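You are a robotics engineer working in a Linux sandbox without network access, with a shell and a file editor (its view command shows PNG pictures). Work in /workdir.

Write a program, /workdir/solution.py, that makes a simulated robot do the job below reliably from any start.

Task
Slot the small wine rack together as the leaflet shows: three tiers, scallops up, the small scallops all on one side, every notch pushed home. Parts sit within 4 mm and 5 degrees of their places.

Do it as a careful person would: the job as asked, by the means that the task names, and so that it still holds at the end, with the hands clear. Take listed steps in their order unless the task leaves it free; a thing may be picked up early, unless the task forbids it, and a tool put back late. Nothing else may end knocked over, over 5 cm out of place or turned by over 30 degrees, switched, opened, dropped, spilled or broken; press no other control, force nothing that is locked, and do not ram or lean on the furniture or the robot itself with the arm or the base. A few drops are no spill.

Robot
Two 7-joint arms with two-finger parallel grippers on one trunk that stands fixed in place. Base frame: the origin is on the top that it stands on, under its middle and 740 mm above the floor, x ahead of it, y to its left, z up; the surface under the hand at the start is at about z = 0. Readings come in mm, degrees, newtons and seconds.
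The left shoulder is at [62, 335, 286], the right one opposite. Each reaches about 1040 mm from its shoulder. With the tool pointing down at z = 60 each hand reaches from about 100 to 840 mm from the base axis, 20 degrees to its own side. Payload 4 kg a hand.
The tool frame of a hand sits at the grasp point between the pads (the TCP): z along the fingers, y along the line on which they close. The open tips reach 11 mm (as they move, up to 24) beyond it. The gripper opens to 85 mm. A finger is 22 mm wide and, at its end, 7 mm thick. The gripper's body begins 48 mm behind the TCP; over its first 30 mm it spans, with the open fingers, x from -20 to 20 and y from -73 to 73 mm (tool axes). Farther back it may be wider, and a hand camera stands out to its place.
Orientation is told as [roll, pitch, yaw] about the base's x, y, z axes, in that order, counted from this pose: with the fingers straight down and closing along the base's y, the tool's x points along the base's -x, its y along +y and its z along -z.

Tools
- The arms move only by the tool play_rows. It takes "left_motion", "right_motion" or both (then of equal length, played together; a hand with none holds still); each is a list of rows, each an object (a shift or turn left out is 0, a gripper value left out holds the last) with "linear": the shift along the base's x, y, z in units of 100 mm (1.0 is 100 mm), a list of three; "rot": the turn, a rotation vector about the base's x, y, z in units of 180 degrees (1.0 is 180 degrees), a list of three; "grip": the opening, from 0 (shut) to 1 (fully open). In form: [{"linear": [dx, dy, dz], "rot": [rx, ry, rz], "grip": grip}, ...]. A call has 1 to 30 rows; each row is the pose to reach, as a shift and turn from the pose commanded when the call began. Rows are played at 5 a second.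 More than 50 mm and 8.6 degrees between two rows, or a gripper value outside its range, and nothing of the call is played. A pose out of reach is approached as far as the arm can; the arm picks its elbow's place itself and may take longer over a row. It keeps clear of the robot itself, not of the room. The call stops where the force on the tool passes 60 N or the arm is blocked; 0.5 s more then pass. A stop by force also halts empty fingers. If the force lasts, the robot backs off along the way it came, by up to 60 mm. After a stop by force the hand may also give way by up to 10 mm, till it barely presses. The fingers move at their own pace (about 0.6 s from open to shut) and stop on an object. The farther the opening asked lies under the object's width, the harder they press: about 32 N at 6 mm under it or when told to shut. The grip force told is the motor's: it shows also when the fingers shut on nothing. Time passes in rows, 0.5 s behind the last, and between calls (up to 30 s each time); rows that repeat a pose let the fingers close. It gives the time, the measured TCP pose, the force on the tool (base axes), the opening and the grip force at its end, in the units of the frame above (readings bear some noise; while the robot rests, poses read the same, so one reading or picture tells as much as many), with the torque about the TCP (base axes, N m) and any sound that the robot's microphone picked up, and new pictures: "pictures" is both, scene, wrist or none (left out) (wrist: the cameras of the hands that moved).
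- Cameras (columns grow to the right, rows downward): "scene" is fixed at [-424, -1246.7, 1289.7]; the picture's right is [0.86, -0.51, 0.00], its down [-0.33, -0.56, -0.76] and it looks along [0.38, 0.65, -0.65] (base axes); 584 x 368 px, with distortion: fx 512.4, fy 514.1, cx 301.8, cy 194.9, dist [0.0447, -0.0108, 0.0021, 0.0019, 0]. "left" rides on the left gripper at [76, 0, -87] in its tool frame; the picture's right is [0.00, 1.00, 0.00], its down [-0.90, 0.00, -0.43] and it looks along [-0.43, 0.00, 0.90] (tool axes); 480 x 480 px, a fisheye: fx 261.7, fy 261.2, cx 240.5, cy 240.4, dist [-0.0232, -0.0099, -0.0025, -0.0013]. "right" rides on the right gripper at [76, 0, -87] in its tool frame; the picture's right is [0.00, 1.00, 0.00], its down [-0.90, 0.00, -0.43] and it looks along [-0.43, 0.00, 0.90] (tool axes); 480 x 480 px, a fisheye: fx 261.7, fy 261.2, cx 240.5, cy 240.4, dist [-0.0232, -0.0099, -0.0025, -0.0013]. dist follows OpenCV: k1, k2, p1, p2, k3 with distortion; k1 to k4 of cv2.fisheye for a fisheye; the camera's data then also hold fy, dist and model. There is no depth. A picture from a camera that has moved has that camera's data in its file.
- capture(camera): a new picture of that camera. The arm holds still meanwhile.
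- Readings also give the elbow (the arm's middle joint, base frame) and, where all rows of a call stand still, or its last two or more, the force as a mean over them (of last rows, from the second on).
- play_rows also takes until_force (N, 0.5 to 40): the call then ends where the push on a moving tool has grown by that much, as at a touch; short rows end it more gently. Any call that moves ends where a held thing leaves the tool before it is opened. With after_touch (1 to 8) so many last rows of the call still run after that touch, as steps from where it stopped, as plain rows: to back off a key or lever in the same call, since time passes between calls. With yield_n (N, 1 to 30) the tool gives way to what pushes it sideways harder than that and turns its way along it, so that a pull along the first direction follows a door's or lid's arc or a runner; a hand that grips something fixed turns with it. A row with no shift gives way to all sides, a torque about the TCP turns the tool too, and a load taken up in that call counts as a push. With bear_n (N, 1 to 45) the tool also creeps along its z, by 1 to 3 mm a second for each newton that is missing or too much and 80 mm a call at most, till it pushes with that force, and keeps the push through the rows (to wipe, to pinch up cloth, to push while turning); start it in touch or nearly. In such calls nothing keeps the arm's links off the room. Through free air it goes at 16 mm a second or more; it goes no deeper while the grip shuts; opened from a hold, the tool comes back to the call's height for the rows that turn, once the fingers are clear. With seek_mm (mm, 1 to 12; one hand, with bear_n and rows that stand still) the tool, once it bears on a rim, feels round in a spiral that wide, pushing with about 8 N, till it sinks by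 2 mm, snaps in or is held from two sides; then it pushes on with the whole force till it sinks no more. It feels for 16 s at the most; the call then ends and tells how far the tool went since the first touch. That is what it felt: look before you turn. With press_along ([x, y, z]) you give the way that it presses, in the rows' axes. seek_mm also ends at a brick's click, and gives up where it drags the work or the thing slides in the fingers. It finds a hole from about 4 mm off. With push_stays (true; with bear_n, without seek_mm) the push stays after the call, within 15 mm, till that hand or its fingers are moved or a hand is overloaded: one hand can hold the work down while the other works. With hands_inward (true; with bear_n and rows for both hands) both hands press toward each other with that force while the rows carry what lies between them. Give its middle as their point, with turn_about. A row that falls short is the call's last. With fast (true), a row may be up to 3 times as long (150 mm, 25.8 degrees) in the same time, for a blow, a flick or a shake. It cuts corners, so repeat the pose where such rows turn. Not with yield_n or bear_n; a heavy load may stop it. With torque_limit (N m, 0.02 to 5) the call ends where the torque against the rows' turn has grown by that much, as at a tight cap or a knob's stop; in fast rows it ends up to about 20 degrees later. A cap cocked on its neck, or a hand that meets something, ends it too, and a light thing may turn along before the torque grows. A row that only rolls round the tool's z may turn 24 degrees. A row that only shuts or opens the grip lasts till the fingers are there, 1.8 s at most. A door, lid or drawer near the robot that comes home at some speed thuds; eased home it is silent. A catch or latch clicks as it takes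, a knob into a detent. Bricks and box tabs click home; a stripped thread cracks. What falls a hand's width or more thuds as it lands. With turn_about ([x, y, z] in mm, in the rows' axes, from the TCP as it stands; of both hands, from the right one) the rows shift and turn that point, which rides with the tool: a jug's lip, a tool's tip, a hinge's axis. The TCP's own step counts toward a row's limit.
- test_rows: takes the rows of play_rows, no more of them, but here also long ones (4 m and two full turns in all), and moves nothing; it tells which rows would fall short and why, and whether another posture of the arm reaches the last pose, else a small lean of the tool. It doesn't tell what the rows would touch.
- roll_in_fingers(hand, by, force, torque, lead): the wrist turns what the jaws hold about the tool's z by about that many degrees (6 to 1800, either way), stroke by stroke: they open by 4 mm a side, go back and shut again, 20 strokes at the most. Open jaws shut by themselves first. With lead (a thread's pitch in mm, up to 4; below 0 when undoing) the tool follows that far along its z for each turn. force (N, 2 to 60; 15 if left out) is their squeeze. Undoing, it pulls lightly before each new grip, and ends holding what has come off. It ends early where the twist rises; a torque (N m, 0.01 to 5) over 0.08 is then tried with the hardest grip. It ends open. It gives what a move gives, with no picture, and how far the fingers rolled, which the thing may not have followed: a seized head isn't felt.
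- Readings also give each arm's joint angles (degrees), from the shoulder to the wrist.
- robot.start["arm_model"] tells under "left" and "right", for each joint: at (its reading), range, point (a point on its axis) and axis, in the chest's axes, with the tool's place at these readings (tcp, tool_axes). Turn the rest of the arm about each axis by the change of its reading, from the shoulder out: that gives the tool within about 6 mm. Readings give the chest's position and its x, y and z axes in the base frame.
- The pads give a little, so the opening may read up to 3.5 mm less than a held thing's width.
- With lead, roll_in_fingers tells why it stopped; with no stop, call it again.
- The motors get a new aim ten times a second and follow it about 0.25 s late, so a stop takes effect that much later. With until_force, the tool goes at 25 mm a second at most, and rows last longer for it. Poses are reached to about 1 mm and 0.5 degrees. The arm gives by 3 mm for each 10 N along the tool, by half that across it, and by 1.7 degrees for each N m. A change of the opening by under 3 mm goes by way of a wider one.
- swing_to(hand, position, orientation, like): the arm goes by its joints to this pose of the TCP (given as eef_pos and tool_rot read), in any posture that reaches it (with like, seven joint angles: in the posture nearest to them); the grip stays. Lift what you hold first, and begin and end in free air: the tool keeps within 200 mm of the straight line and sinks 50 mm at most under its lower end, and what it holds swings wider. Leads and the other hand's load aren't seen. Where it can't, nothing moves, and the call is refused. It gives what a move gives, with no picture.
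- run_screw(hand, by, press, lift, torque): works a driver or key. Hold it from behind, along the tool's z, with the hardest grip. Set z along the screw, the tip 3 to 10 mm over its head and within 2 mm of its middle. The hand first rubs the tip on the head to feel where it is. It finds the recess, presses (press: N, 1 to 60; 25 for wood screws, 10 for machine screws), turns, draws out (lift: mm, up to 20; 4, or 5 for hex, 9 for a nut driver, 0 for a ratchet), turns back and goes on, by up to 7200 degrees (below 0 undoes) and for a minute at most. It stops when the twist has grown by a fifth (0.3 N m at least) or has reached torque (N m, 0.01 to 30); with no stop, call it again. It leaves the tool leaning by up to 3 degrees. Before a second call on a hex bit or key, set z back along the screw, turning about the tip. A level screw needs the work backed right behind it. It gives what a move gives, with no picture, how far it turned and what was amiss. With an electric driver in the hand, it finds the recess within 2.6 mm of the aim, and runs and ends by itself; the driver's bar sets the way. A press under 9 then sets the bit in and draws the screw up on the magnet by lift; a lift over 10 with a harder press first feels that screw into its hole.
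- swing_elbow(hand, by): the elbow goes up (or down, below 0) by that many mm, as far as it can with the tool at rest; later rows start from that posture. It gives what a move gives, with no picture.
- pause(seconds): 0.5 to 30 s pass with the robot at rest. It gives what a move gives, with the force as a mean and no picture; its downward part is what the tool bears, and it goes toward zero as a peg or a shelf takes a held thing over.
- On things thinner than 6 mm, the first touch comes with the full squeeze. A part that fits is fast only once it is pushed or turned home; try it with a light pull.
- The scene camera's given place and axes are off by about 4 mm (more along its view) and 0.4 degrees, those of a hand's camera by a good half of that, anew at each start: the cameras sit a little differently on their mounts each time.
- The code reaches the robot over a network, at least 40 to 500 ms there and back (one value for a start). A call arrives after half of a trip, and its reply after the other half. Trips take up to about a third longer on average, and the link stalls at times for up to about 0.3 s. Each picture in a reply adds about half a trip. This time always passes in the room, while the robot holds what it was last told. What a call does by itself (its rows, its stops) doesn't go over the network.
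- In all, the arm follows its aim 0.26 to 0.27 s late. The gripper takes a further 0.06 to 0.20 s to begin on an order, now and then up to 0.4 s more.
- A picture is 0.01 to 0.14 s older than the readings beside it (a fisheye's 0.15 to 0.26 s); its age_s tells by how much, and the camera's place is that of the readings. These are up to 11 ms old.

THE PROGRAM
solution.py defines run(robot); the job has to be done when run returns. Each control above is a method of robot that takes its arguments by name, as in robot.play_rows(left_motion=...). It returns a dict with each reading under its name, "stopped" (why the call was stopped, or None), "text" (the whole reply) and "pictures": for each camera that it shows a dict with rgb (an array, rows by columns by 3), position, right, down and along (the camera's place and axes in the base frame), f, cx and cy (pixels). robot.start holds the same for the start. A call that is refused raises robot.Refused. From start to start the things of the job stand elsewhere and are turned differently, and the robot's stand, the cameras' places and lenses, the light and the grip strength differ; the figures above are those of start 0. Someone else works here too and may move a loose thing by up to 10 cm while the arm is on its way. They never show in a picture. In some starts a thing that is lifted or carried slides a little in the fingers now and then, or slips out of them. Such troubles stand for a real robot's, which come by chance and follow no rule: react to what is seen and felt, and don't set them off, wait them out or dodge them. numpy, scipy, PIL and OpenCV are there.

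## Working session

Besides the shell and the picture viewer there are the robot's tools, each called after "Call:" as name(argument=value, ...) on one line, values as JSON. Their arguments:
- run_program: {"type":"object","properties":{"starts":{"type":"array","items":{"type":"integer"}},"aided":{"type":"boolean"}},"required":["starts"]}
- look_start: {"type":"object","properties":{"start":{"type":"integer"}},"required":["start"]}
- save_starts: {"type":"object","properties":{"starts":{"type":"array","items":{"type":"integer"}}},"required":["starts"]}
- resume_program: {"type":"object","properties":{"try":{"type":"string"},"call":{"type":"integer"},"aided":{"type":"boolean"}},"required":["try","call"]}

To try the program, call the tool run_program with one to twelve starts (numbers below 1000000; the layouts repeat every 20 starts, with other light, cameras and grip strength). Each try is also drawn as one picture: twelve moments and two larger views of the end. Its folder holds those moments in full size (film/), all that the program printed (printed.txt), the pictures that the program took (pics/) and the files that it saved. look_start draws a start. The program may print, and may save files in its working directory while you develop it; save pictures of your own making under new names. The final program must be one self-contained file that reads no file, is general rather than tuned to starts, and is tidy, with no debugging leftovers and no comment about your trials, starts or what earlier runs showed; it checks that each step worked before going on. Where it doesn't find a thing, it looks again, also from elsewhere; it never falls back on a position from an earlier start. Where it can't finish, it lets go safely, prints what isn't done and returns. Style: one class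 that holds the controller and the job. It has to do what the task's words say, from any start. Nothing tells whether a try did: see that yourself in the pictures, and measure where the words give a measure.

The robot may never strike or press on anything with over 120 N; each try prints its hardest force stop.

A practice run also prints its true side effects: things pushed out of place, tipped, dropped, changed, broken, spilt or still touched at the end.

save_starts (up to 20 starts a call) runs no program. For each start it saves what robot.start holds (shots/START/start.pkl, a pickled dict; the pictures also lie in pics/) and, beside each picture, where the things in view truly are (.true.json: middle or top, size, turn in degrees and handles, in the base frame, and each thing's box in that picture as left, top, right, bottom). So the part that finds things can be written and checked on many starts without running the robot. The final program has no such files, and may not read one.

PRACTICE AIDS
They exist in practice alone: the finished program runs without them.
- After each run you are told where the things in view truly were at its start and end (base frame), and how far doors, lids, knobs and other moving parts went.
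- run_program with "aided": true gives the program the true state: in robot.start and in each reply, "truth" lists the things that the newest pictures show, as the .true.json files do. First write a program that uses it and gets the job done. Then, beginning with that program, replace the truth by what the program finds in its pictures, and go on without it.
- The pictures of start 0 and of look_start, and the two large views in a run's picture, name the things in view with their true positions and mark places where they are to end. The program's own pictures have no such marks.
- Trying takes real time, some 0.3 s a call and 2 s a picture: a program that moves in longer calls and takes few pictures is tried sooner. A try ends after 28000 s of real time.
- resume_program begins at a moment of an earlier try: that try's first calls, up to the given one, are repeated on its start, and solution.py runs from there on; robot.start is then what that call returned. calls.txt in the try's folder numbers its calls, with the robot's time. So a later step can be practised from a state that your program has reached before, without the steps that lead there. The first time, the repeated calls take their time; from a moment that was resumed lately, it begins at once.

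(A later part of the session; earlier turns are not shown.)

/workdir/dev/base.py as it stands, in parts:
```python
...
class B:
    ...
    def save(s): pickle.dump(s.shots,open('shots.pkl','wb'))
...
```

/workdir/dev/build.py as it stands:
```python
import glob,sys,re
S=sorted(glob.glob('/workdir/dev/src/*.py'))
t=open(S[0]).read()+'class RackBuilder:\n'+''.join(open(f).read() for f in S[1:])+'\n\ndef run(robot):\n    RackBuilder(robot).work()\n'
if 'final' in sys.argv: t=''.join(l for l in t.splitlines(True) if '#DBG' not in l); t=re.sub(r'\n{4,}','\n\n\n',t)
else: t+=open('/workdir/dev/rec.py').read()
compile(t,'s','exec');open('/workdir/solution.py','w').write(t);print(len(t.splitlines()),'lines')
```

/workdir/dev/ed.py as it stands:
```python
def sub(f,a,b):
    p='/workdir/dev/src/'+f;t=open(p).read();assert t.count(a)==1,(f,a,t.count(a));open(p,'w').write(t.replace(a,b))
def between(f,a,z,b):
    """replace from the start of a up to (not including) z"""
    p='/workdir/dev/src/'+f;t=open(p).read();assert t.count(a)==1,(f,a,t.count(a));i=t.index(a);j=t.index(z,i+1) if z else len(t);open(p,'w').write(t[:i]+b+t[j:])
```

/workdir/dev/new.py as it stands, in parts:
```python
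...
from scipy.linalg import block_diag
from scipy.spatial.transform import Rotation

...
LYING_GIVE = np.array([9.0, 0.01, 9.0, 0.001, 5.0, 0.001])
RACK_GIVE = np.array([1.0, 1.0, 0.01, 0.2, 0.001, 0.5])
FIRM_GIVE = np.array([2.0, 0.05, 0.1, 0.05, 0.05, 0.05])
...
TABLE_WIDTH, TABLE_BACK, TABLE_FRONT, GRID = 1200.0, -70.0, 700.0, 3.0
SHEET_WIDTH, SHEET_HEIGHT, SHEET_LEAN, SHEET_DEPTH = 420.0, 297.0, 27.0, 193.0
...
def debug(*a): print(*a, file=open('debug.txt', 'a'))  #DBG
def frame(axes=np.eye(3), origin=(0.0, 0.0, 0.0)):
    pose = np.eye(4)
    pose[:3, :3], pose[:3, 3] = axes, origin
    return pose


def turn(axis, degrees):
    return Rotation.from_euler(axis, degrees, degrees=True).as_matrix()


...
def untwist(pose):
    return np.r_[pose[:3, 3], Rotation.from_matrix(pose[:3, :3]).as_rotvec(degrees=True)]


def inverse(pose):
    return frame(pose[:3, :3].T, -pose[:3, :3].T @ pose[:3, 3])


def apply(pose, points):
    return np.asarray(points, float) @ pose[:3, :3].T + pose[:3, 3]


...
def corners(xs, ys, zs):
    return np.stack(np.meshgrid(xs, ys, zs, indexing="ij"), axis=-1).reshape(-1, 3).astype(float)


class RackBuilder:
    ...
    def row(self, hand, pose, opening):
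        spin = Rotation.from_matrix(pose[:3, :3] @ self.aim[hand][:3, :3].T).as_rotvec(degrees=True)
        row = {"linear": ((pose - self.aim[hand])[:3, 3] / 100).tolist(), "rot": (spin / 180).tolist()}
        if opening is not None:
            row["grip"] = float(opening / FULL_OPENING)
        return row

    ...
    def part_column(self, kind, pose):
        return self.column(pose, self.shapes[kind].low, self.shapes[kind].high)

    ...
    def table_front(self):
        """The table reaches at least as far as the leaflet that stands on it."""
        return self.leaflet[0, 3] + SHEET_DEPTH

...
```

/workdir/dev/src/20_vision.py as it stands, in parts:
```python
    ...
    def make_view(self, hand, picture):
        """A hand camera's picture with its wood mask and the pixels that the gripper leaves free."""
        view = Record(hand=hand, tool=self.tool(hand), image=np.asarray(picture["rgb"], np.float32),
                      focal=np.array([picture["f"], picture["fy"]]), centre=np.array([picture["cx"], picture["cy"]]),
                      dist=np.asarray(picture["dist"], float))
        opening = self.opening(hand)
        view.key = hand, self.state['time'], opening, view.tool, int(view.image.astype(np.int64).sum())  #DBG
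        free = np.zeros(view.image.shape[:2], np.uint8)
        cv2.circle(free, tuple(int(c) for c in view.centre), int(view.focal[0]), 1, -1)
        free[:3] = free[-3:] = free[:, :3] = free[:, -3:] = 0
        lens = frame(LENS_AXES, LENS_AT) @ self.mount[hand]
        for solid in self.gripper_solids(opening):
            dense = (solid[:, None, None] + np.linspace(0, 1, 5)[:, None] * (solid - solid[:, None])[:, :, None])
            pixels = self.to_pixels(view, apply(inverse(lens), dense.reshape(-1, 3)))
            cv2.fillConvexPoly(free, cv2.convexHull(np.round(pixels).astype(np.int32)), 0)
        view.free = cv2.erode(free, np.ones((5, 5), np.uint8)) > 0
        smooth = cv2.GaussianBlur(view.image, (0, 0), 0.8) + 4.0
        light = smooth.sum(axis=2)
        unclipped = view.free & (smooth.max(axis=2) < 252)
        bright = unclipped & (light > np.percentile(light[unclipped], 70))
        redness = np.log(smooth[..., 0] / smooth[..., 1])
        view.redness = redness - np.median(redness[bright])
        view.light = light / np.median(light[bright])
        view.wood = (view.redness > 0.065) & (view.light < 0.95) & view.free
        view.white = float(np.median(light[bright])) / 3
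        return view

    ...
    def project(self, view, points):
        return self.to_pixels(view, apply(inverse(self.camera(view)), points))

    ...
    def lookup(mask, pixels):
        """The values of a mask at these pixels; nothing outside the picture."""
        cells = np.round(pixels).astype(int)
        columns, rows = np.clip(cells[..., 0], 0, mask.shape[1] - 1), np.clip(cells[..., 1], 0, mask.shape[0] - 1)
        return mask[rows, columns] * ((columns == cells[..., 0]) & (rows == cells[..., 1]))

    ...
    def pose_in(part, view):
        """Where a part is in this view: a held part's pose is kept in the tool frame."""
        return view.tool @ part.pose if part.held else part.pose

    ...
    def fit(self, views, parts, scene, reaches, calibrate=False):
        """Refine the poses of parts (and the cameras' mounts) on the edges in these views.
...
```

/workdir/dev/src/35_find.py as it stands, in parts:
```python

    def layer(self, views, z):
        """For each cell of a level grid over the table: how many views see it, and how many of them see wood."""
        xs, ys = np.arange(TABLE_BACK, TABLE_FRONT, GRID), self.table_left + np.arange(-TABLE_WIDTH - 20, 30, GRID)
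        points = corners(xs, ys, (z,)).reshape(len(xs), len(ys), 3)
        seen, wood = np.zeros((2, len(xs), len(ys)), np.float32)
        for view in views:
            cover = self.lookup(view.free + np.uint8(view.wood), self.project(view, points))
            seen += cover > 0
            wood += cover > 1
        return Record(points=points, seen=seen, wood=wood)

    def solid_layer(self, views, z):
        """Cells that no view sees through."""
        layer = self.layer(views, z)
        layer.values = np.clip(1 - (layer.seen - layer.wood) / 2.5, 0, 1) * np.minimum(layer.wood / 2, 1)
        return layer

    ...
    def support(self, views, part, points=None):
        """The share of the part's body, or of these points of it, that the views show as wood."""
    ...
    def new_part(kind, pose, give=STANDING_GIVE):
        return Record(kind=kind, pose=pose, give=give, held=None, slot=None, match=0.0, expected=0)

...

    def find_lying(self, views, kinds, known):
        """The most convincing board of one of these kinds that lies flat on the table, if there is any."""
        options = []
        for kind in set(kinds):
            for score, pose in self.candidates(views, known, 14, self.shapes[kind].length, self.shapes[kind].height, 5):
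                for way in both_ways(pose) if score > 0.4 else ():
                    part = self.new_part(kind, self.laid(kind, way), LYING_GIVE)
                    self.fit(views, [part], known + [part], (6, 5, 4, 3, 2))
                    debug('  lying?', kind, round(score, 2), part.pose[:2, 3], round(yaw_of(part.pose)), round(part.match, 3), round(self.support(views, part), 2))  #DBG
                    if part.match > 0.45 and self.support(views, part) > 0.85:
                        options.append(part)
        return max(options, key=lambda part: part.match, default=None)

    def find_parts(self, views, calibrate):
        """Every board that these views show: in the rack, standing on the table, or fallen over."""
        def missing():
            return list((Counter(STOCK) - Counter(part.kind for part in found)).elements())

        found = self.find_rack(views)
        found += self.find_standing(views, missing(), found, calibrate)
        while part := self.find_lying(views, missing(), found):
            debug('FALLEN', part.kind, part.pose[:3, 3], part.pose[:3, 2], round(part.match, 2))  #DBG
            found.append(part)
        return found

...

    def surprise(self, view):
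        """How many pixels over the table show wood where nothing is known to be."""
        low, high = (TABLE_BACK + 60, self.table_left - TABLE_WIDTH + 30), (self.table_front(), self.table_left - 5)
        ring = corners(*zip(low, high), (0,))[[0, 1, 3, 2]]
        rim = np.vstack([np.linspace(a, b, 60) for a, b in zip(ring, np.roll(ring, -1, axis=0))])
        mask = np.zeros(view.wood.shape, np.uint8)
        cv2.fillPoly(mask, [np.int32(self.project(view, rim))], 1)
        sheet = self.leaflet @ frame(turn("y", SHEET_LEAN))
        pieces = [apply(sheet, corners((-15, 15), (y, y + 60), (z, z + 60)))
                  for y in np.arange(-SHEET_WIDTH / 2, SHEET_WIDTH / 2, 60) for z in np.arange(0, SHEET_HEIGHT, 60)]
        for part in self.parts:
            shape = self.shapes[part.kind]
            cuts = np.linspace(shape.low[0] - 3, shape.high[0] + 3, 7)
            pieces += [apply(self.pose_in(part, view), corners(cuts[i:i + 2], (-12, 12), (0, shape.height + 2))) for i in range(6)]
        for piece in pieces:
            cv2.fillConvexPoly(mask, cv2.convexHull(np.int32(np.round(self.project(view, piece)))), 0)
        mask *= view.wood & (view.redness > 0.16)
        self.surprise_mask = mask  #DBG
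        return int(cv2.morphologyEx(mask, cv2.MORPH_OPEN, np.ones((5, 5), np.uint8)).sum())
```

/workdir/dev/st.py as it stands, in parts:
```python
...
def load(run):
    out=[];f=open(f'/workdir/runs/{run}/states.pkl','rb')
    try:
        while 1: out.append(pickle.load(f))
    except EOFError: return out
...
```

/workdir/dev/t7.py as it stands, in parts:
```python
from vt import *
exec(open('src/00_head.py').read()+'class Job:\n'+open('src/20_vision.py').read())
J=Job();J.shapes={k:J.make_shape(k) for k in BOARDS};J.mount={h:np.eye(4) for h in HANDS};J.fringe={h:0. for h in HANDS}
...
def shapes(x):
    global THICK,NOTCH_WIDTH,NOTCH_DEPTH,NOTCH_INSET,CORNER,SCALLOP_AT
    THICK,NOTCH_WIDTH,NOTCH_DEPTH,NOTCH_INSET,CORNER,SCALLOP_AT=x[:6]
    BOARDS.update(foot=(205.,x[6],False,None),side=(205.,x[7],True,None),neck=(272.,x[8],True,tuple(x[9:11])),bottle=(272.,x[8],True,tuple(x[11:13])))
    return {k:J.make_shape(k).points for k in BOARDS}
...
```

View /workdir/view/a.png

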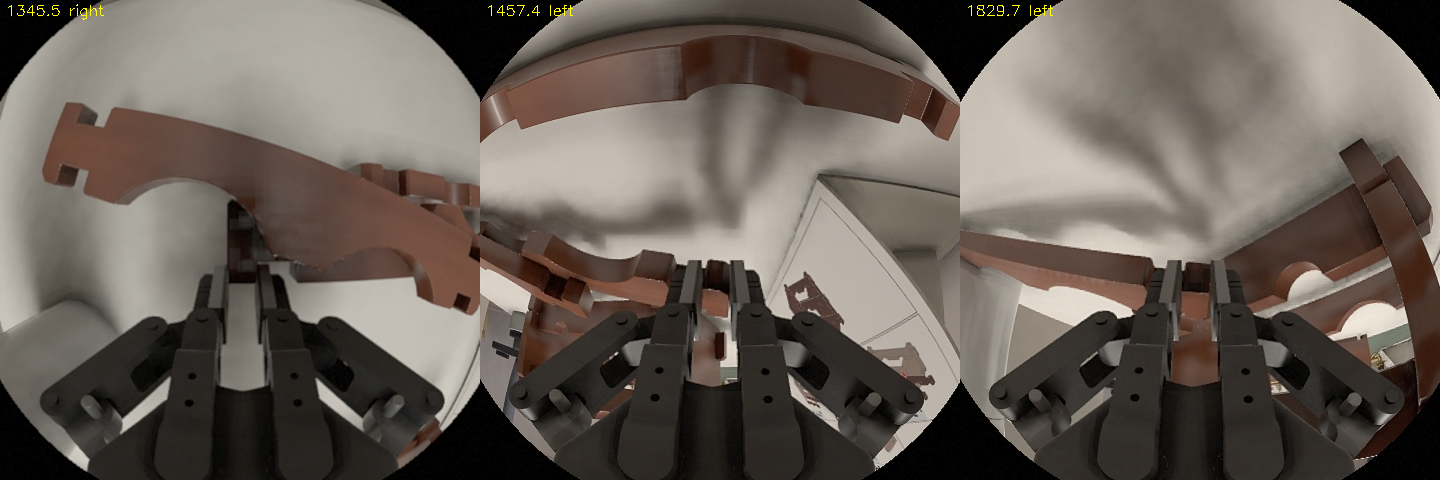

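```bash
cd /workdir/dev; python - <<'E'
from ed import *
between('35_find.py','    def layer(self, views, z):','    def solid_layer','''    def layer(self, views, z):
        """For each cell of a level grid over the table: how many views see it, as wood, and as wood of no known part."""
        xs, ys = np.arange(TABLE_BACK, TABLE_FRONT, GRID), self.table_left + np.arange(-TABLE_WIDTH - 20, 30, GRID)
        points = corners(xs, ys, (z,)).reshape(len(xs), len(ys), 3)
        seen, wood, strange = np.zeros((3, len(xs), len(ys)), np.float32)
        for view in views:
            cover = self.lookup(np.uint8(view.free) + view.wood + view.strange, self.project(view, points))
            seen += cover > 0
            wood += cover > 1
            strange += cover > 2
        return Record(points=points, seen=seen, wood=wood, strange=strange)

''')
sub('20_vision.py','''        view.white =''','''        view.strange = np.zeros_like(view.wood)
        view.white =''')
between('35_find.py','    def surprise(self, view):',None,'''    def strange_wood(self, view, known):
        """The pixels that show wood over the table where none of the known parts is."""
        low, high = (TABLE_BACK + 60, self.table_left - TABLE_WIDTH + 30), (self.table_front(), self.table_left - 5)
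        ring = corners(*zip(low, high), (0,))[[0, 1, 3, 2]]
        rim = np.vstack([np.linspace(a, b, 60) for a, b in zip(ring, np.roll(ring, -1, axis=0))])
        mask = np.zeros(view.wood.shape, np.uint8)
        cv2.fillPoly(mask, [np.int32(self.project(view, rim))], 1)
        sheet = self.leaflet @ frame(turn("y", SHEET_LEAN))
        pieces = [apply(sheet, corners((-15, 15), (y, y + 60), (z, z + 60)))
                  for y in np.arange(-SHEET_WIDTH / 2, SHEET_WIDTH / 2, 60) for z in np.arange(0, SHEET_HEIGHT, 60)]
        for part in known:
            shape = self.shapes[part.kind]
            cuts = np.linspace(shape.low[0] - 3, shape.high[0] + 3, 7)
            pieces += [apply(self.pose_in(part, view), corners(cuts[i:i + 2], (-12, 12), (0, shape.height + 2)))
                       for i in range(6)]
        for piece in pieces:
            cv2.fillConvexPoly(mask, cv2.convexHull(np.int32(np.round(self.project(view, piece)))), 0)
        return (mask > 0) & view.wood

    def surprise(self, view):
        """The size in pixels of the solid patches of wood that nothing known accounts for."""
        mask = np.uint8(self.strange_wood(view, self.parts) & (view.redness > 0.16))
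        return int(cv2.morphologyEx(mask, cv2.MORPH_OPEN, np.ones((5, 5), np.uint8)).sum())
''')
between('35_find.py','    def find_lying(self','    def find_parts','''    def heap(self, views, known):
        """A grid over the table that is high where wood of no known part seems to be, and low where none can be."""
        for view in views:
            view.strange = self.strange_wood(view, known)
        values = []
        for z in np.arange(0, max([100] + [self.part_column(p.kind, p.pose)[-1] for p in known]) + 130, 2 * GRID):
            layer = self.solid_layer(views, z + GRID)
            values.append(layer.values * (1.6 + layer.strange / np.maximum(layer.seen, 1)) - 1.5)
        heap = Record(values=np.pad(np.stack(values, axis=-1), 1, constant_values=-3), step=GRID * np.array([1, 1, 2]))
        heap.origin = layer.points[0, 0] * (1, 1, 0) + (0, 0, GRID) - heap.step
        for part in known:
            self.carve(heap, part)
        return heap

    def carve(self, heap, part):
        """No other board can be where this one is."""
        cells, shape = np.argwhere(heap.values > -1), self.shapes[part.kind]
        local = apply(inverse(part.pose), heap.origin + cells * heap.step)
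        heap.values[tuple(cells[((local > shape.low - 1) & (local < shape.high + 1)).all(axis=1)].T)] = -1

    def fill_heap(self, heap, kind):
        """Poses in which a board fills the heap best: drawn at random, and improved by ever smaller random steps."""
        shape, random = self.shapes[kind], np.random.default_rng(0)
        seeds = heap.origin + np.argwhere(heap.values > 0.35) * heap.step
        if len(seeds) < 200:
            return []
        middle = np.array([0, 0, shape.height / 2])
        probes = shape.body[random.integers(len(shape.body), size=240)] - middle
        probes[:, 1] = random.choice((-7.5, 0, 7.5), len(probes))
        places, ends = seeds[random.integers(len(seeds), size=(2, 6000))]
        x, y, z = (ends - places).T
        angles = np.c_[random.uniform(0, 2 * np.pi, len(x)), -np.arctan2(z, np.hypot(x, y)), np.arctan2(y, x)]
        axes = Rotation.from_euler("xyz", angles).as_matrix()
        for step in np.geomspace(16, 1, 22):
            cells = np.round((places[:, None] + probes @ axes.transpose(0, 2, 1) - heap.origin) / heap.step).astype(int)
            scores = heap.values[tuple(np.clip(cells, 0, np.array(heap.values.shape) - 1).T)].mean(axis=0)
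            best = np.argsort(-scores)[:40] if step > 15.9 else scores.reshape(40, -1).argmax(axis=1) + 40 * np.arange(40)
            scores, places, axes = scores[best], np.repeat(places[best], 40, axis=0), np.repeat(axes[best], 40, axis=0)
            jitter = random.normal(size=(1600, 6)) * step * (random.random((1600, 6)) < 0.5)
            jitter[::40] = 0
            places = places + np.einsum("nij,nj->ni", axes, jitter[:, :3])
            axes = axes @ Rotation.from_rotvec(jitter[:, 3:] / (shape.height / 3, 100, 100)).as_matrix()
        poses = []
        for index in np.argsort(-scores)[:(scores > 0).sum()]:
            pose = frame(axes[40 * index], places[40 * index])
            shifts = [inverse(other) @ pose for other in poses]
            if all(np.linalg.norm(shift[:3, 3]) > 8 or abs(np.diag(shift)).min() < 0.97 for shift in shifts):
                poses.append(pose)
                debug('  fill', kind, round(float(scores[index]), 2), pose[:3, 3], pose[:3, 0], pose[:3, 2])  #DBG
            if len(poses) == 3:
                break
        return [pose @ frame(turn("x", roll)) @ frame(origin=-middle) for pose in poses for roll in (0, 180)]

    def find_fallen(self, views, heap, kinds, known):
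        """The most convincing board of one of these kinds that lies or leans anywhere in the heap, if there is any."""
        options = []
        for kind in sorted(set(kinds)):
            for pose in self.fill_heap(heap, kind):
                part = self.new_part(kind, pose, FALLEN_GIVE)
                self.fit(views, [part], known + [part], (6, 5, 4, 3, 2))
                debug('  lying?', kind, round(part.match, 3), part.expected, round(self.support(views, part), 2), untwist(inverse(pose) @ part.pose))  #DBG
                if part.match > 0.45 and self.support(views, part) > 0.85:
                    options.append(part)
        return max(options, key=lambda part: part.match, default=None)

''')
sub('35_find.py','''        while part := self.find_lying(views, missing(), found):
''','''        heap = self.heap(views, found) if missing() and self.leaflet is not None else None
        while heap and (part := self.find_fallen(views, heap, missing(), found)):
            self.carve(heap, part)
''')
sub('00_head.py','''RACK_GIVE =''','''FALLEN_GIVE = np.array([9.0, 9.0, 9.0, 15.0, 5.0, 5.0])
RACK_GIVE =''')
E
python build.py; cp ../solution.py new.py
cat > t26.py <<'E'
"""t26.py RUN... : find parts at every (last of a survey) find dump, draw overlays"""
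import sys,st,numpy as np,cv2,time
from PIL import Image
np.set_printoptions(precision=2,suppress=True,linewidth=200,legacy='1.25')
verbose='-v' in sys.argv
for arg in [a for a in sys.argv[1:] if a[0]!='-']:
    run,*ts=arg.split(':');D=[d for d in st.load(run) if d[0]=='find'][1:];rows=[]
    if ts: D=[min(D,key=lambda d:abs(d[1]-float(t))) for t in ts]
    else: D=[d for d in D if len(d[2])<16]
    for d in D:
        ns,B,views=st.at(run,d,'new.py',print if verbose else lambda *a:None);t0=time.time()
        parts=B.find_parts(views,False);odd=[p for p in parts if p.slot is None and (ns['lean_of'](p.pose)>.5 or abs(p.pose[2,3])>.5 or p.match<.65)]
        print(run,d[1],len(views),'found',len(parts),'%.0fs'%(time.time()-t0),[(p.kind,np.round(ns['apply'](p.pose,(0,0,B.shapes[p.kind].height/2))),round(ns['yaw_of'](p.pose)),'up',np.round(p.pose[2,:3],2),round(p.match,2)) for p in odd],flush=True)
        if not odd and len(parts)==12: continue
        sc=[B.strange_wood(v,[p for p in parts if all(p is not o for o in odd)]).sum() for v in views];row=[]
        for i in np.argsort(sc)[::-1][[0,2,4]]:
            v=views[i];im=np.uint8(255*(v.image/255)**.7)
            for p in parts:
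                px=B.project(v,ns['apply'](p.pose,B.shapes[p.kind].points[::1 if any(p is o for o in odd) else 5]))
                for x,y in px: cv2.circle(im,(int(round(x)),int(round(y))),0,(0,255,0) if any(p is o for o in odd) else (0,255,255),-1)
            cv2.putText(im,f'{run} {d[1]} n={len(parts)}',(5,15),0,.5,(255,255,0));row.append(im[:360])
        rows.append(np.hstack(row))
    if rows: Image.fromarray(np.vstack(rows)).save(f'/workdir/view/{run}.png')
E
export OMP_NUM_THREADS=1 OPENBLAS_NUM_THREADS=1; (python t26.py -v 015_start45:304 > /tmp/a.txt 2>&1 & python t26.py 016_start0 016_start5 > /tmp/b.txt 2>&1; wait); cat /tmp/a.txt /tmp/b.txt
```

```text
1626 lines
  slot 3 True [0.23 0.3  0.22] 0.86 1.0
  slot 3 False [0.02 1.62 4.38] 0.08 0.48
  fill bottle 1.01 [396.55 472.38  34.24] [ 1.    0.03 -0.04] [ 0.04 -0.02  1.  ]
  fill bottle 0.99 [370.15 470.21  33.79] [ 1.    0.05 -0.07] [-0.07 -0.04 -1.  ]
  fill bottle 0.98 [405.66 472.1   33.56] [ 1.    0.04 -0.08] [ 0.08 -0.01  1.  ]
  lying? bottle 0.279 1288 0.98 [ 6.52  2.24 -4.62  2.53 -0.62 -0.51]
  lying? bottle 0.364 1059 0.98 [11.59 -0.51 10.44  0.94  0.13  0.7 ]
  lying? bottle 0.265 1202 0.99 [ 1.47  0.06  6.13  2.51 -0.99  0.26]
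  lying? bottle 0.239 1441 0.98 [ 1.22  4.79 -7.28  4.78 -0.91 -1.69]
  lying? bottle 0.305 1276 0.98 [ 3.69  2.92 -3.54  3.29 -2.56 -1.15]
  lying? bottle 0.328 1078 0.98 [ 2.41 -0.81  7.52 -0.78  1.45  1.01]
  fill neck 0.98 [269.24 459.89  47.61] [-0.96  0.21 -0.2 ] [ 0.23  0.12 -0.97]
  fill neck 0.96 [270.27 458.04  49.64] [ 0.95 -0.2   0.22] [-0.28 -0.35  0.89]
  fill neck 0.95 [365.51 471.23  31.44] [ 1.    0.02 -0.06] [-0.06  0.07 -1.  ]
  lying? neck 0.342 1653 0.99 [ 0.43  2.53  7.08  3.28 -1.81  1.14]
  lying? neck 0.236 1974 0.99 [-1.36 -0.5  -3.28 -1.79  1.58 -0.63]
  lying? neck 0.198 1936 0.99 [-2.53  3.09  1.11  2.13  1.38 -1.29]
  lying? neck 0.278 1671 1.0 [-2.06 -4.34  5.13 -8.71 -1.34  0.9 ]
  lying? neck 0.268 1265 0.98 [-1.46 -1.76  5.96 -1.59  0.69 -0.04]
  lying? neck 0.235 1657 0.98 [ 1.44  2.53  0.3   1.85 -2.07  0.7 ]
015_start45 304.2 14 found 10 18s []
016_start0 85.3 14 found 12 8s [('foot', array([ 307., -255.,   17.]), 21, 'up', array([-0.,  0.,  1.]), 0.52)]
016_start0 136.3 14 found 12 8s [('foot', array([ 307., -255.,   17.]), 21, 'up', array([0., 0., 1.]), 0.51)]
016_start0 191.1 14 found 11 15s [('foot', array([ 307., -255.,   17.]), 21, 'up', array([-0.,  0.,  1.]), 0.52), ('side', array([ 331., -443.,   27.]), 17, 'up', array([-0.  ,  1.  ,  0.01]), 0.76)]
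016_start5 99.0 14 found 12 7s [('bottle', array([424., 558.,  22.]), 8, 'up', array([-0.,  0.,  1.]), 0.49)]
016_start5 160.5 14 found 12 8s [('neck', array([217.,  -4.,  22.]), 35, 'up', array([-0.,  0.,  1.]), 0.58), ('bottle', array([424., 558.,  22.]), 8, 'up', array([-0.,  0.,  1.]), 0.5)]
016_start5 219.7 14 found 7 19s [('neck', array([424., 558.,  22.]), 8, 'up', array([-0.,  0.,  1.]), 0.55)]
```

View /workdir/view/016_start5.png

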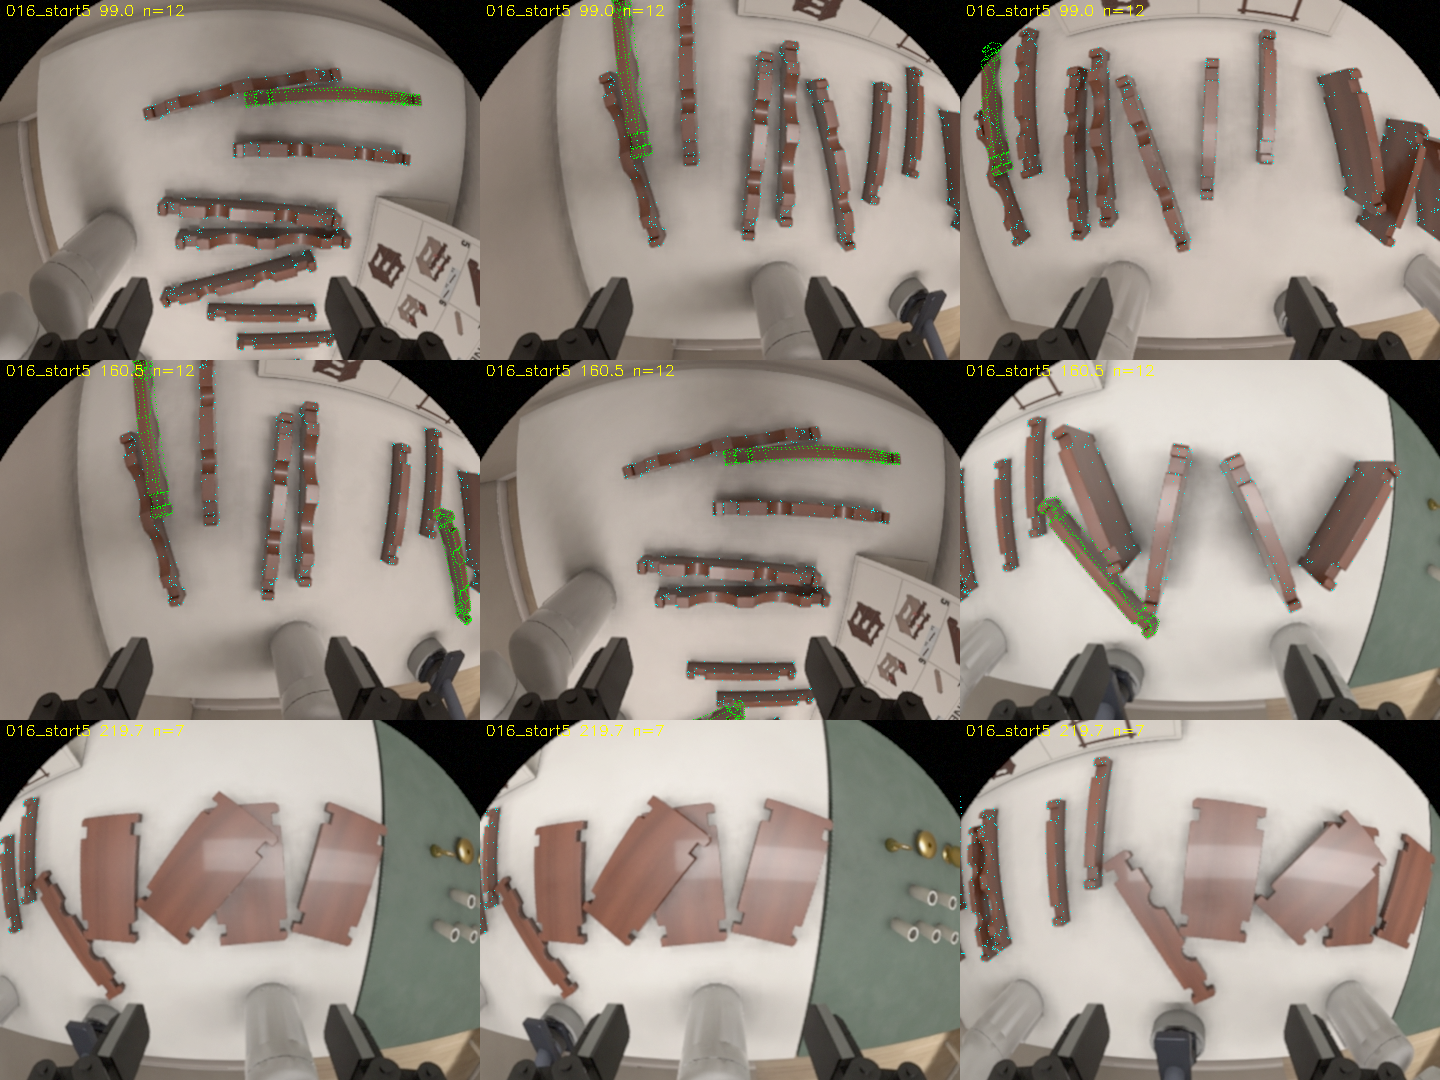

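```bash
cd /workdir/dev; python - <<'E'
from ed import *
between('35_find.py','    def layer(self, views, z):','    def solid_layer','''    def layer(self, views, z):
        """For each cell of a level grid over the table: how many views see it, and how many of them see wood."""
        xs, ys = np.arange(TABLE_BACK, TABLE_FRONT, GRID), self.table_left + np.arange(-TABLE_WIDTH - 20, 30, GRID)
        points = corners(xs, ys, (z,)).reshape(len(xs), len(ys), 3)
        seen, wood = np.zeros((2, len(xs), len(ys)), np.float32)
        for view in views:
            cover = self.lookup(view.free + np.uint8(view.wood), self.project(view, points))
            seen += cover > 0
            wood += cover > 1
        return Record(points=points, seen=seen, wood=wood)

''')
sub('20_vision.py','''        view.strange = np.zeros_like(view.wood)
''','')
between('35_find.py','    def heap(self','    def find_fallen','''    def shares(self, views, masks, points):
        """The mean of each view's masks (first axis) at these points, over the views that see them."""
        sums = 0
        for view, own in zip(views, masks):
            pixels = self.project(view, points)
            sums = sums + np.array([self.lookup(mask * view.free, pixels) for mask in (np.float32(1), *own)])
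        return sums[1:] / np.maximum(sums[0], 3)

    def heap(self, views, known):
        """Points that could be on the edges of boards not yet known, with how much the views speak for that."""
        masks = []
        for view in views:
            strange = cv2.dilate(np.uint8(self.strange_wood(view, known)), np.ones((5, 5)))
            image = cv2.GaussianBlur(np.uint8(np.clip(view.image * 200 / view.white, 0, 255)), (0, 0), 1.0)
            distance = cv2.distanceTransform(np.uint8(cv2.Canny(image, 20, 50) * strange == 0), cv2.DIST_L2, 3)
            masks.append((cv2.dilate(np.uint8(view.wood), np.ones((5, 5))), strange, np.exp(-0.5 * (distance / 1.6) ** 2)))
        top = max([100] + [self.part_column(part.kind, part.pose)[-1] for part in known]) + 130
        points = corners(*(np.arange(*span, 3 * GRID) for span in (
            (TABLE_BACK, TABLE_FRONT), (self.table_left - TABLE_WIDTH, self.table_left), (GRID, top))))
        wood, strange, _ = self.shares(views, masks, points)
        points = (points[(wood > 0.6) & (strange > 0.2), None] + corners(*[(-GRID, 0, GRID)] * 3)).reshape(-1, 3)
        wood, strange, edge = self.shares(views, masks, points)
        return Record(points=points, values=np.clip(4 * wood - 3, 0, 1) * (0.15 * strange + edge))

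    def fill_heap(self, heap, kind):
        """Poses in which a board's edges suit the heap best: drawn at random, and improved by ever smaller steps."""
        shape, random = self.shapes[kind], np.random.default_rng(0)
        if (heap.values > 0.5).sum() < 100:
            return []
        origin = heap.points.min(axis=0) - 4 * GRID
        cells = np.round((heap.points - origin) / GRID).astype(int)
        sharp = np.zeros(cells.max(axis=0) + 5, np.float32)
        sharp[tuple(cells.T)] = heap.values
        soft = gaussian_filter(maximum_filter(sharp, 3), 1.2)
        middle = np.array([0, 0, shape.height / 2])
        probes = random.permutation(shape.points)[:120] - middle
        places, ends = random.choice(heap.points, (2, 30000), p=heap.values ** 4 / (heap.values ** 4).sum())
        x, y, z = (ends - places).T
        angles = np.c_[random.uniform(0, 2 * np.pi, len(x)), -np.arctan2(z, np.hypot(x, y)), np.arctan2(y, x)]
        axes = Rotation.from_euler("xyz", angles).as_matrix()
        offsets = random.choice((-1, 1), (len(x), 3)) * (shape.high - middle) * np.c_[random.random(len(x)), x * 0 + 1, x * 0 + 1]
        places = places + np.einsum("nij,nj->ni", axes, offsets)
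        for round_, step in enumerate(np.geomspace(14, 1, 24)):
            cells = np.round((places[:, None] + probes @ axes.transpose(0, 2, 1) - origin) / GRID).astype(int)
            scores = (soft if step > 4 else sharp)[tuple(np.clip(cells, 0, np.array(sharp.shape) - 1).T)].mean(axis=0)
            best = scores.reshape(60, -1).argmax(axis=1) + len(scores) // 60 * np.arange(60)
            scores, places, axes = scores[best], np.repeat(places[best], 40, axis=0), np.repeat(axes[best], 40, axis=0)
            jitter = random.normal(size=(2400, 6)) * step * (random.random((2400, 6)) < 0.4) * (2, 1, 1, 1, 1, 1)
            jitter[::40] = 0
            places = places + np.einsum("nij,nj->ni", axes, jitter[:, :3])
            axes = axes @ Rotation.from_rotvec(jitter[:, 3:] / (shape.height / 2, 100, 100)).as_matrix()
        poses = []
        for index in np.argsort(-scores):
            pose = frame(axes[40 * index], places[40 * index])
            shifts = [inverse(other) @ pose for other in poses]
            if all(np.linalg.norm(shift[:3, 3]) > 8 or abs(np.diag(shift)).min() < 0.97 for shift in shifts):
                poses.append(pose)
                debug('  fill', kind, round(float(scores[index]), 2), (scores > scores[index] - 0.02).sum(), pose[:3, 3], pose[:3, 0], pose[:3, 2])  #DBG
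            if len(poses) == 3:
                break
        return [pose @ frame(turn("x", roll)) @ frame(origin=-middle) for pose in poses for roll in (0, 180)]

''')
sub('35_find.py','''        heap = self.heap(views, found) if missing() and self.leaflet is not None else None
        while heap and (part := self.find_fallen(views, heap, missing(), found)):
            self.carve(heap, part)
''','''        while missing() and self.leaflet is not None and (part := self.find_fallen(views, missing(), found)):
''')
sub('35_find.py','''    def find_fallen(self, views, heap, kinds, known):''','''    def find_fallen(self, views, kinds, known):''')
sub('35_find.py','''        options = []
        for kind in sorted''','''        options, heap = [], self.heap(views, known)
        for kind in sorted''')
sub('00_head.py','from scipy.spatial','from scipy.ndimage import gaussian_filter, maximum_filter\nfrom scipy.spatial')
E
python build.py; cp ../solution.py new.py
export OMP_NUM_THREADS=1 OPENBLAS_NUM_THREADS=1; (python t26.py -v 015_start45:304 016_start0:191 > /tmp/a.txt 2>&1 & python t26.py -v 016_start5:219 > /tmp/b.txt 2>&1; wait); cat /tmp/a.txt; grep -v lying /tmp/b.txt
```

```text
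1632 lines
<string>:915: RuntimeWarning: overflow encountered in square
  slot 3 True [0.23 0.3  0.22] 0.86 1.0
  slot 3 False [0.02 1.62 4.38] 0.08 0.48
  fill bottle 0.71 3 [265.61 453.55  48.  ] [ 0.95 -0.22  0.22] [-0.08 -0.85 -0.52]
  fill bottle 0.66 10 [353.22 472.39  32.67] [-1.   -0.02  0.07] [ 0.07 -0.07  0.99]
  fill bottle 0.65 18 [336.27 473.62  28.68] [ 1.    0.   -0.05] [-0.05  0.06 -1.  ]
  lying? bottle 0.818 1742 1.0 [ 1.89 -3.65  1.75 -7.04 -0.65  0.59]
  lying? bottle 0.53 1725 0.94 [ 1.31 -1.48 -1.3  -6.68  0.72 -0.59]
  lying? bottle 0.212 1558 0.98 [ 2.72 -1.33  2.77 -2.21 -0.08  0.5 ]
  lying? bottle 0.3 1290 0.98 [ 2.66  0.43  5.29  1.16 -0.58 -0.04]
  lying? bottle 0.306 1270 0.98 [ 2.07 -0.01  2.39 -2.14 -0.83 -0.61]
  lying? bottle 0.265 1517 0.98 [ 2.96 -1.72 -1.93 -2.09  0.26  0.59]
  fill neck 0.65 7 [338.42 471.98  27.98] [-1.   -0.01  0.06] [ 0.06 -0.01  1.  ]
  fill neck 0.62 23 [372.39 471.39  30.56] [-1.   -0.02  0.07] [0.07 0.01 1.  ]
  fill neck 0.62 23 [268.9  471.2   34.47] [ 0.99 -0.08  0.09] [ 0.11  0.24 -0.96]
  lying? neck 0.29 1685 0.98 [-2.72 -1.25 -1.17 -1.48  0.13  0.37]
  lying? neck 0.306 1325 0.98 [-3.16  0.31  2.08 -1.23 -0.31 -0.31]
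  lying? neck 0.254 1614 0.98 [-2.78 -3.8   0.23 -4.13  2.82  0.04]
  lying? neck 0.296 1235 0.98 [ 1.44  0.96  6.24 -2.46 -1.39  0.41]
  lying? neck 0.258 1641 0.94 [-2.55  1.48 -3.23  3.19  1.18  1.15]
  lying? neck 0.203 1951 0.94 [ 2.78  3.2   6.04  8.51 -1.54 -1.67]
FALLEN bottle [270.02 471.97  55.75] [-0.12 -0.9  -0.41] 0.82
  fill neck 0.51 16 [407.19 474.62  23.  ] [-1.    0.    0.01] [ 0.01 -0.01  1.  ]
  fill neck 0.49 31 [395.49 472.96  21.54] [1.   0.01 0.  ] [ 0.  0. -1.]
  fill neck 0.46 42 [387.29 473.84  25.31] [-1.   -0.02  0.02] [ 0.02 -0.06  1.  ]
  lying? neck 0.819 819 0.99 [-1.55  0.86 -1.2  -0.11  0.85  1.23]
  lying? neck 0.63 633 0.99 [-0.69 -0.84  1.55  0.06 -0.88 -1.15]
  lying? neck 0.53 627 0.99 [ 7.17 -0.56  0.09  0.45  0.06 -0.54]
  lying? neck 0.82 817 0.99 [12.88  0.84  0.22  0.46  0.05  0.63]
  lying? neck 0.41 837 0.98 [-1.96  1.52 -3.54  2.48  1.23 -0.29]
  lying? neck 0.483 635 0.98 [ 1.83  0.65  4.25  2.38 -1.89  0.56]
FALLEN neck [408.39 473.94  -0.02] [ 0.   -0.01  1.  ] 0.82
015_start45 304.2 14 found 12 12s [('bottle', array([267., 452.,  47.]), -14, 'up', array([ 0.23,  0.88, -0.41]), 0.82), ('neck', array([408., 474.,  22.]), 1, 'up', array([0.  , 0.01, 1.  ]), 0.82)]
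<string>:915: RuntimeWarning: overflow encountered in square
  fill side 0.72 17 [ 330.47 -442.24   28.42] [-0.96 -0.29 -0.03] [-0.29  0.96  0.01]
  fill side 0.59 50 [ 315.96 -452.08   12.79] [-0.96  0.26 -0.02] [ 0.26  0.96 -0.01]
  fill side 0.43 54 [ 317.64 -456.65   25.53] [ 0.96 -0.28 -0.03] [0.26 0.87 0.43]
  lying? side 0.709 1401 1.0 [-0.86 -0.97 -0.72  0.71  0.59  2.24]
  lying? side 0.763 1365 1.0 [ 0.34  2.25  0.9   0.66 -0.67 -2.05]
  lying? side 0.459 1497 1.0 [ 0.76 -5.04  0.15 -1.4  -0.08  1.13]
  lying? side 0.484 1456 1.0 [ 0.53  2.84  0.09 -1.17  0.07 -1.38]
  lying? side 0.458 1466 1.0 [ -2.22  -4.34   1.05 -24.43  -1.21  -1.65]
  lying? side 0.483 1450 1.0 [ -3.63 -38.     8.36 -24.77   1.17   1.47]
FALLEN side [ 315.79 -394.54   26.47] [ 0.3  -0.95  0.01] 0.76
  fill side 0.48 5 [ 314.43 -452.29   11.27] [ 0.97 -0.26 -0.01] [-0.26 -0.97  0.05]
  fill side 0.29 22 [ 311.14 -455.14   20.67] [-0.98  0.21 -0.05] [0.18 0.94 0.29]
  fill side 0.29 25 [ 312.39 -457.7    30.53] [-0.98  0.22 -0.01] [0.19 0.88 0.44]
  lying? side 0.82 817 1.0 [ 1.38  0.56 -0.5   3.28 -0.52  0.36]
  lying? side 0.784 829 1.0 [ 0.4   5.42  0.88  3.51  0.52 -0.59]
  lying? side 0.776 835 1.0 [ 0.26  1.81  2.59 16.39 -3.92  2.29]
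  lying? side 0.821 819 1.0 [-6.05 27.12  2.   16.61  3.94 -2.51]
  lying? side 0.3 1162 0.99 [ 0.73 -3.79 -1.51  9.91 -2.03  0.21]
  lying? side 0.609 809 1.0 [-3.5  37.86  7.29 21.15  2.54 -0.  ]
FALLEN side [ 328.93 -403.1     9.32] [-0.27 -0.96 -0.01] 0.82
016_start0 191.1 14 found 12 13s [('foot', array([ 307., -255.,   17.]), 21, 'up', array([-0.,  0.,  1.]), 0.52), ('side', array([ 331., -443.,   27.]), -163, 'up', array([ 0.  , -1.  ,  0.01]), 0.76), ('side', array([ 315., -452.,    9.]), 165, 'up', array([ 0.  , -1.  , -0.01]), 0.82)]
  fill bottle 0.7 2 [200.11  16.16  12.21] [-0.87 -0.49 -0.03] [-0.49  0.87 -0.03]
  fill bottle 0.59 5 [ 246.2  -241.73   13.09] [ 0.2   0.98 -0.  ] [-0.98  0.2  -0.04]
  fill bottle 0.58 6 [ 237.   -239.05   15.86] [ 0.12  0.99 -0.01] [-0.98  0.12 -0.15]
  fill side 0.87 7 [ 291.46 -224.06   27.69] [-0.76  0.64 -0.09] [ 0.65  0.75 -0.1 ]
  fill side 0.85 17 [291.45 -71.35  11.07] [-0.99  0.11 -0.01] [-0.11 -0.99  0.02]
  fill side 0.72 21 [ 285.09 -288.05   11.34] [-0.99 -0.11  0.  ] [-0.11  0.99 -0.03]
FALLEN side [ 285.74 -121.72    8.97] [ 0.12  0.99 -0.  ] 0.83
  fill bottle 0.79 1 [200.1   15.25   9.98] [-0.88 -0.48  0.  ] [ 0.48 -0.88  0.  ]
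  fill bottle 0.74 4 [200.35  14.91  14.05] [ 0.87  0.49 -0.  ] [ 0.47 -0.84 -0.25]
  fill bottle 0.53 13 [ 256.95 -279.97   83.9 ] [0.32 0.72 0.62] [-0.95  0.26  0.18]
  fill side 0.87 7 [ 291.56 -223.98   27.26] [-0.76  0.64 -0.12] [ 0.65  0.75 -0.12]
  fill side 0.75 23 [ 284.89 -288.41   12.73] [-0.99 -0.11  0.02] [ 0.11 -0.99  0.06]
  fill side 0.63 26 [ 293.85 -223.02   38.26] [-0.76  0.65 -0.03] [ 0.6   0.68 -0.42]
FALLEN side [ 325.8  -186.39   19.88] [-0.65 -0.75  0.1 ] 0.75
  fill bottle 0.8 11 [200.72  15.55  10.01] [-0.88 -0.48 -0.01] [ 0.48 -0.88  0.02]
  fill bottle 0.73 19 [200.23  15.11  14.83] [ 0.87  0.49 -0.  ] [ 0.46 -0.82 -0.35]
  fill bottle 0.48 31 [ 255.72 -267.65   91.61] [-0.27 -0.73 -0.63] [-0.94  0.34  0.01]
  fill side 0.69 4 [ 288.07 -426.93    9.7 ] [ 0.97 -0.23 -0.  ] [ 0.23  0.97 -0.  ]
  fill side 0.53 8 [ 309.55 -347.66   38.66] [ 0.97 -0.23 -0.01] [-0.18 -0.76 -0.63]
  fill side 0.52 10 [ 279.95 -321.2    13.76] [ 0.95 -0.31 -0.03] [-0.31 -0.95 -0.07]
FALLEN side [ 300.71 -377.57    8.99] [-0.23 -0.97  0.  ] 0.81
  fill bottle 0.8 20 [200.99  15.4    9.64] [-0.87 -0.49  0.  ] [ 0.49 -0.87  0.01]
  fill bottle 0.74 41 [200.2   16.29  13.89] [0.88 0.48 0.01] [ 0.47 -0.85 -0.25]
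  fill bottle 0.66 60 [199.    16.65  14.66] [-0.87 -0.49  0.01] [-0.47  0.83 -0.31]
  fill side 0.57 5 [ 284.7  -286.32   11.58] [-0.99 -0.12  0.  ] [-0.12  0.99 -0.03]
  fill side 0.42 12 [183.99 -25.51  10.4 ] [-0.87 -0.49 -0.02] [-0.49  0.87  0.01]
  fill side 0.39 18 [183.   -23.14   1.04] [ 0.87  0.49 -0.02] [-0.47  0.84  0.29]
FALLEN side [ 280.14 -238.33    8.47] [ 0.09 -1.    0.  ] 0.76
  fill bottle 0.8 17 [200.72  15.54   9.95] [-0.87 -0.49 -0.  ] [ 0.49 -0.87  0.04]
  fill bottle 0.74 38 [200.4   16.12  13.3 ] [ 0.88  0.48 -0.  ] [ 0.47 -0.84 -0.27]
FALLEN bottle [189.95  35.19   8.62] [ 0.48 -0.88  0.01] 0.64
016_start5 219.7 14 found 12 33s [('neck', array([424., 558.,  22.]), 8, 'up', array([-0.,  0.,  1.]), 0.55), ('side', array([292., -71.,   9.]), 173, 'up', array([ 0.,  1., -0.]), 0.83), ('side', array([ 293., -225.,   25.]), 140, 'up', array([-0.11, -0.99,  0.1 ]), 0.75), ('side', array([ 289., -427.,    9.]), -13, 'up', array([0., 1., 0.]), 0.81), ('side', array([ 285., -289.,    9.]), -175, 'up', array([ 0., -1.,  0.]), 0.76), ('bottle', array([200.,  16.,   9.]), 29, 'up', array([-0.  ,  1.  ,  0.01]), 0.64)]
```

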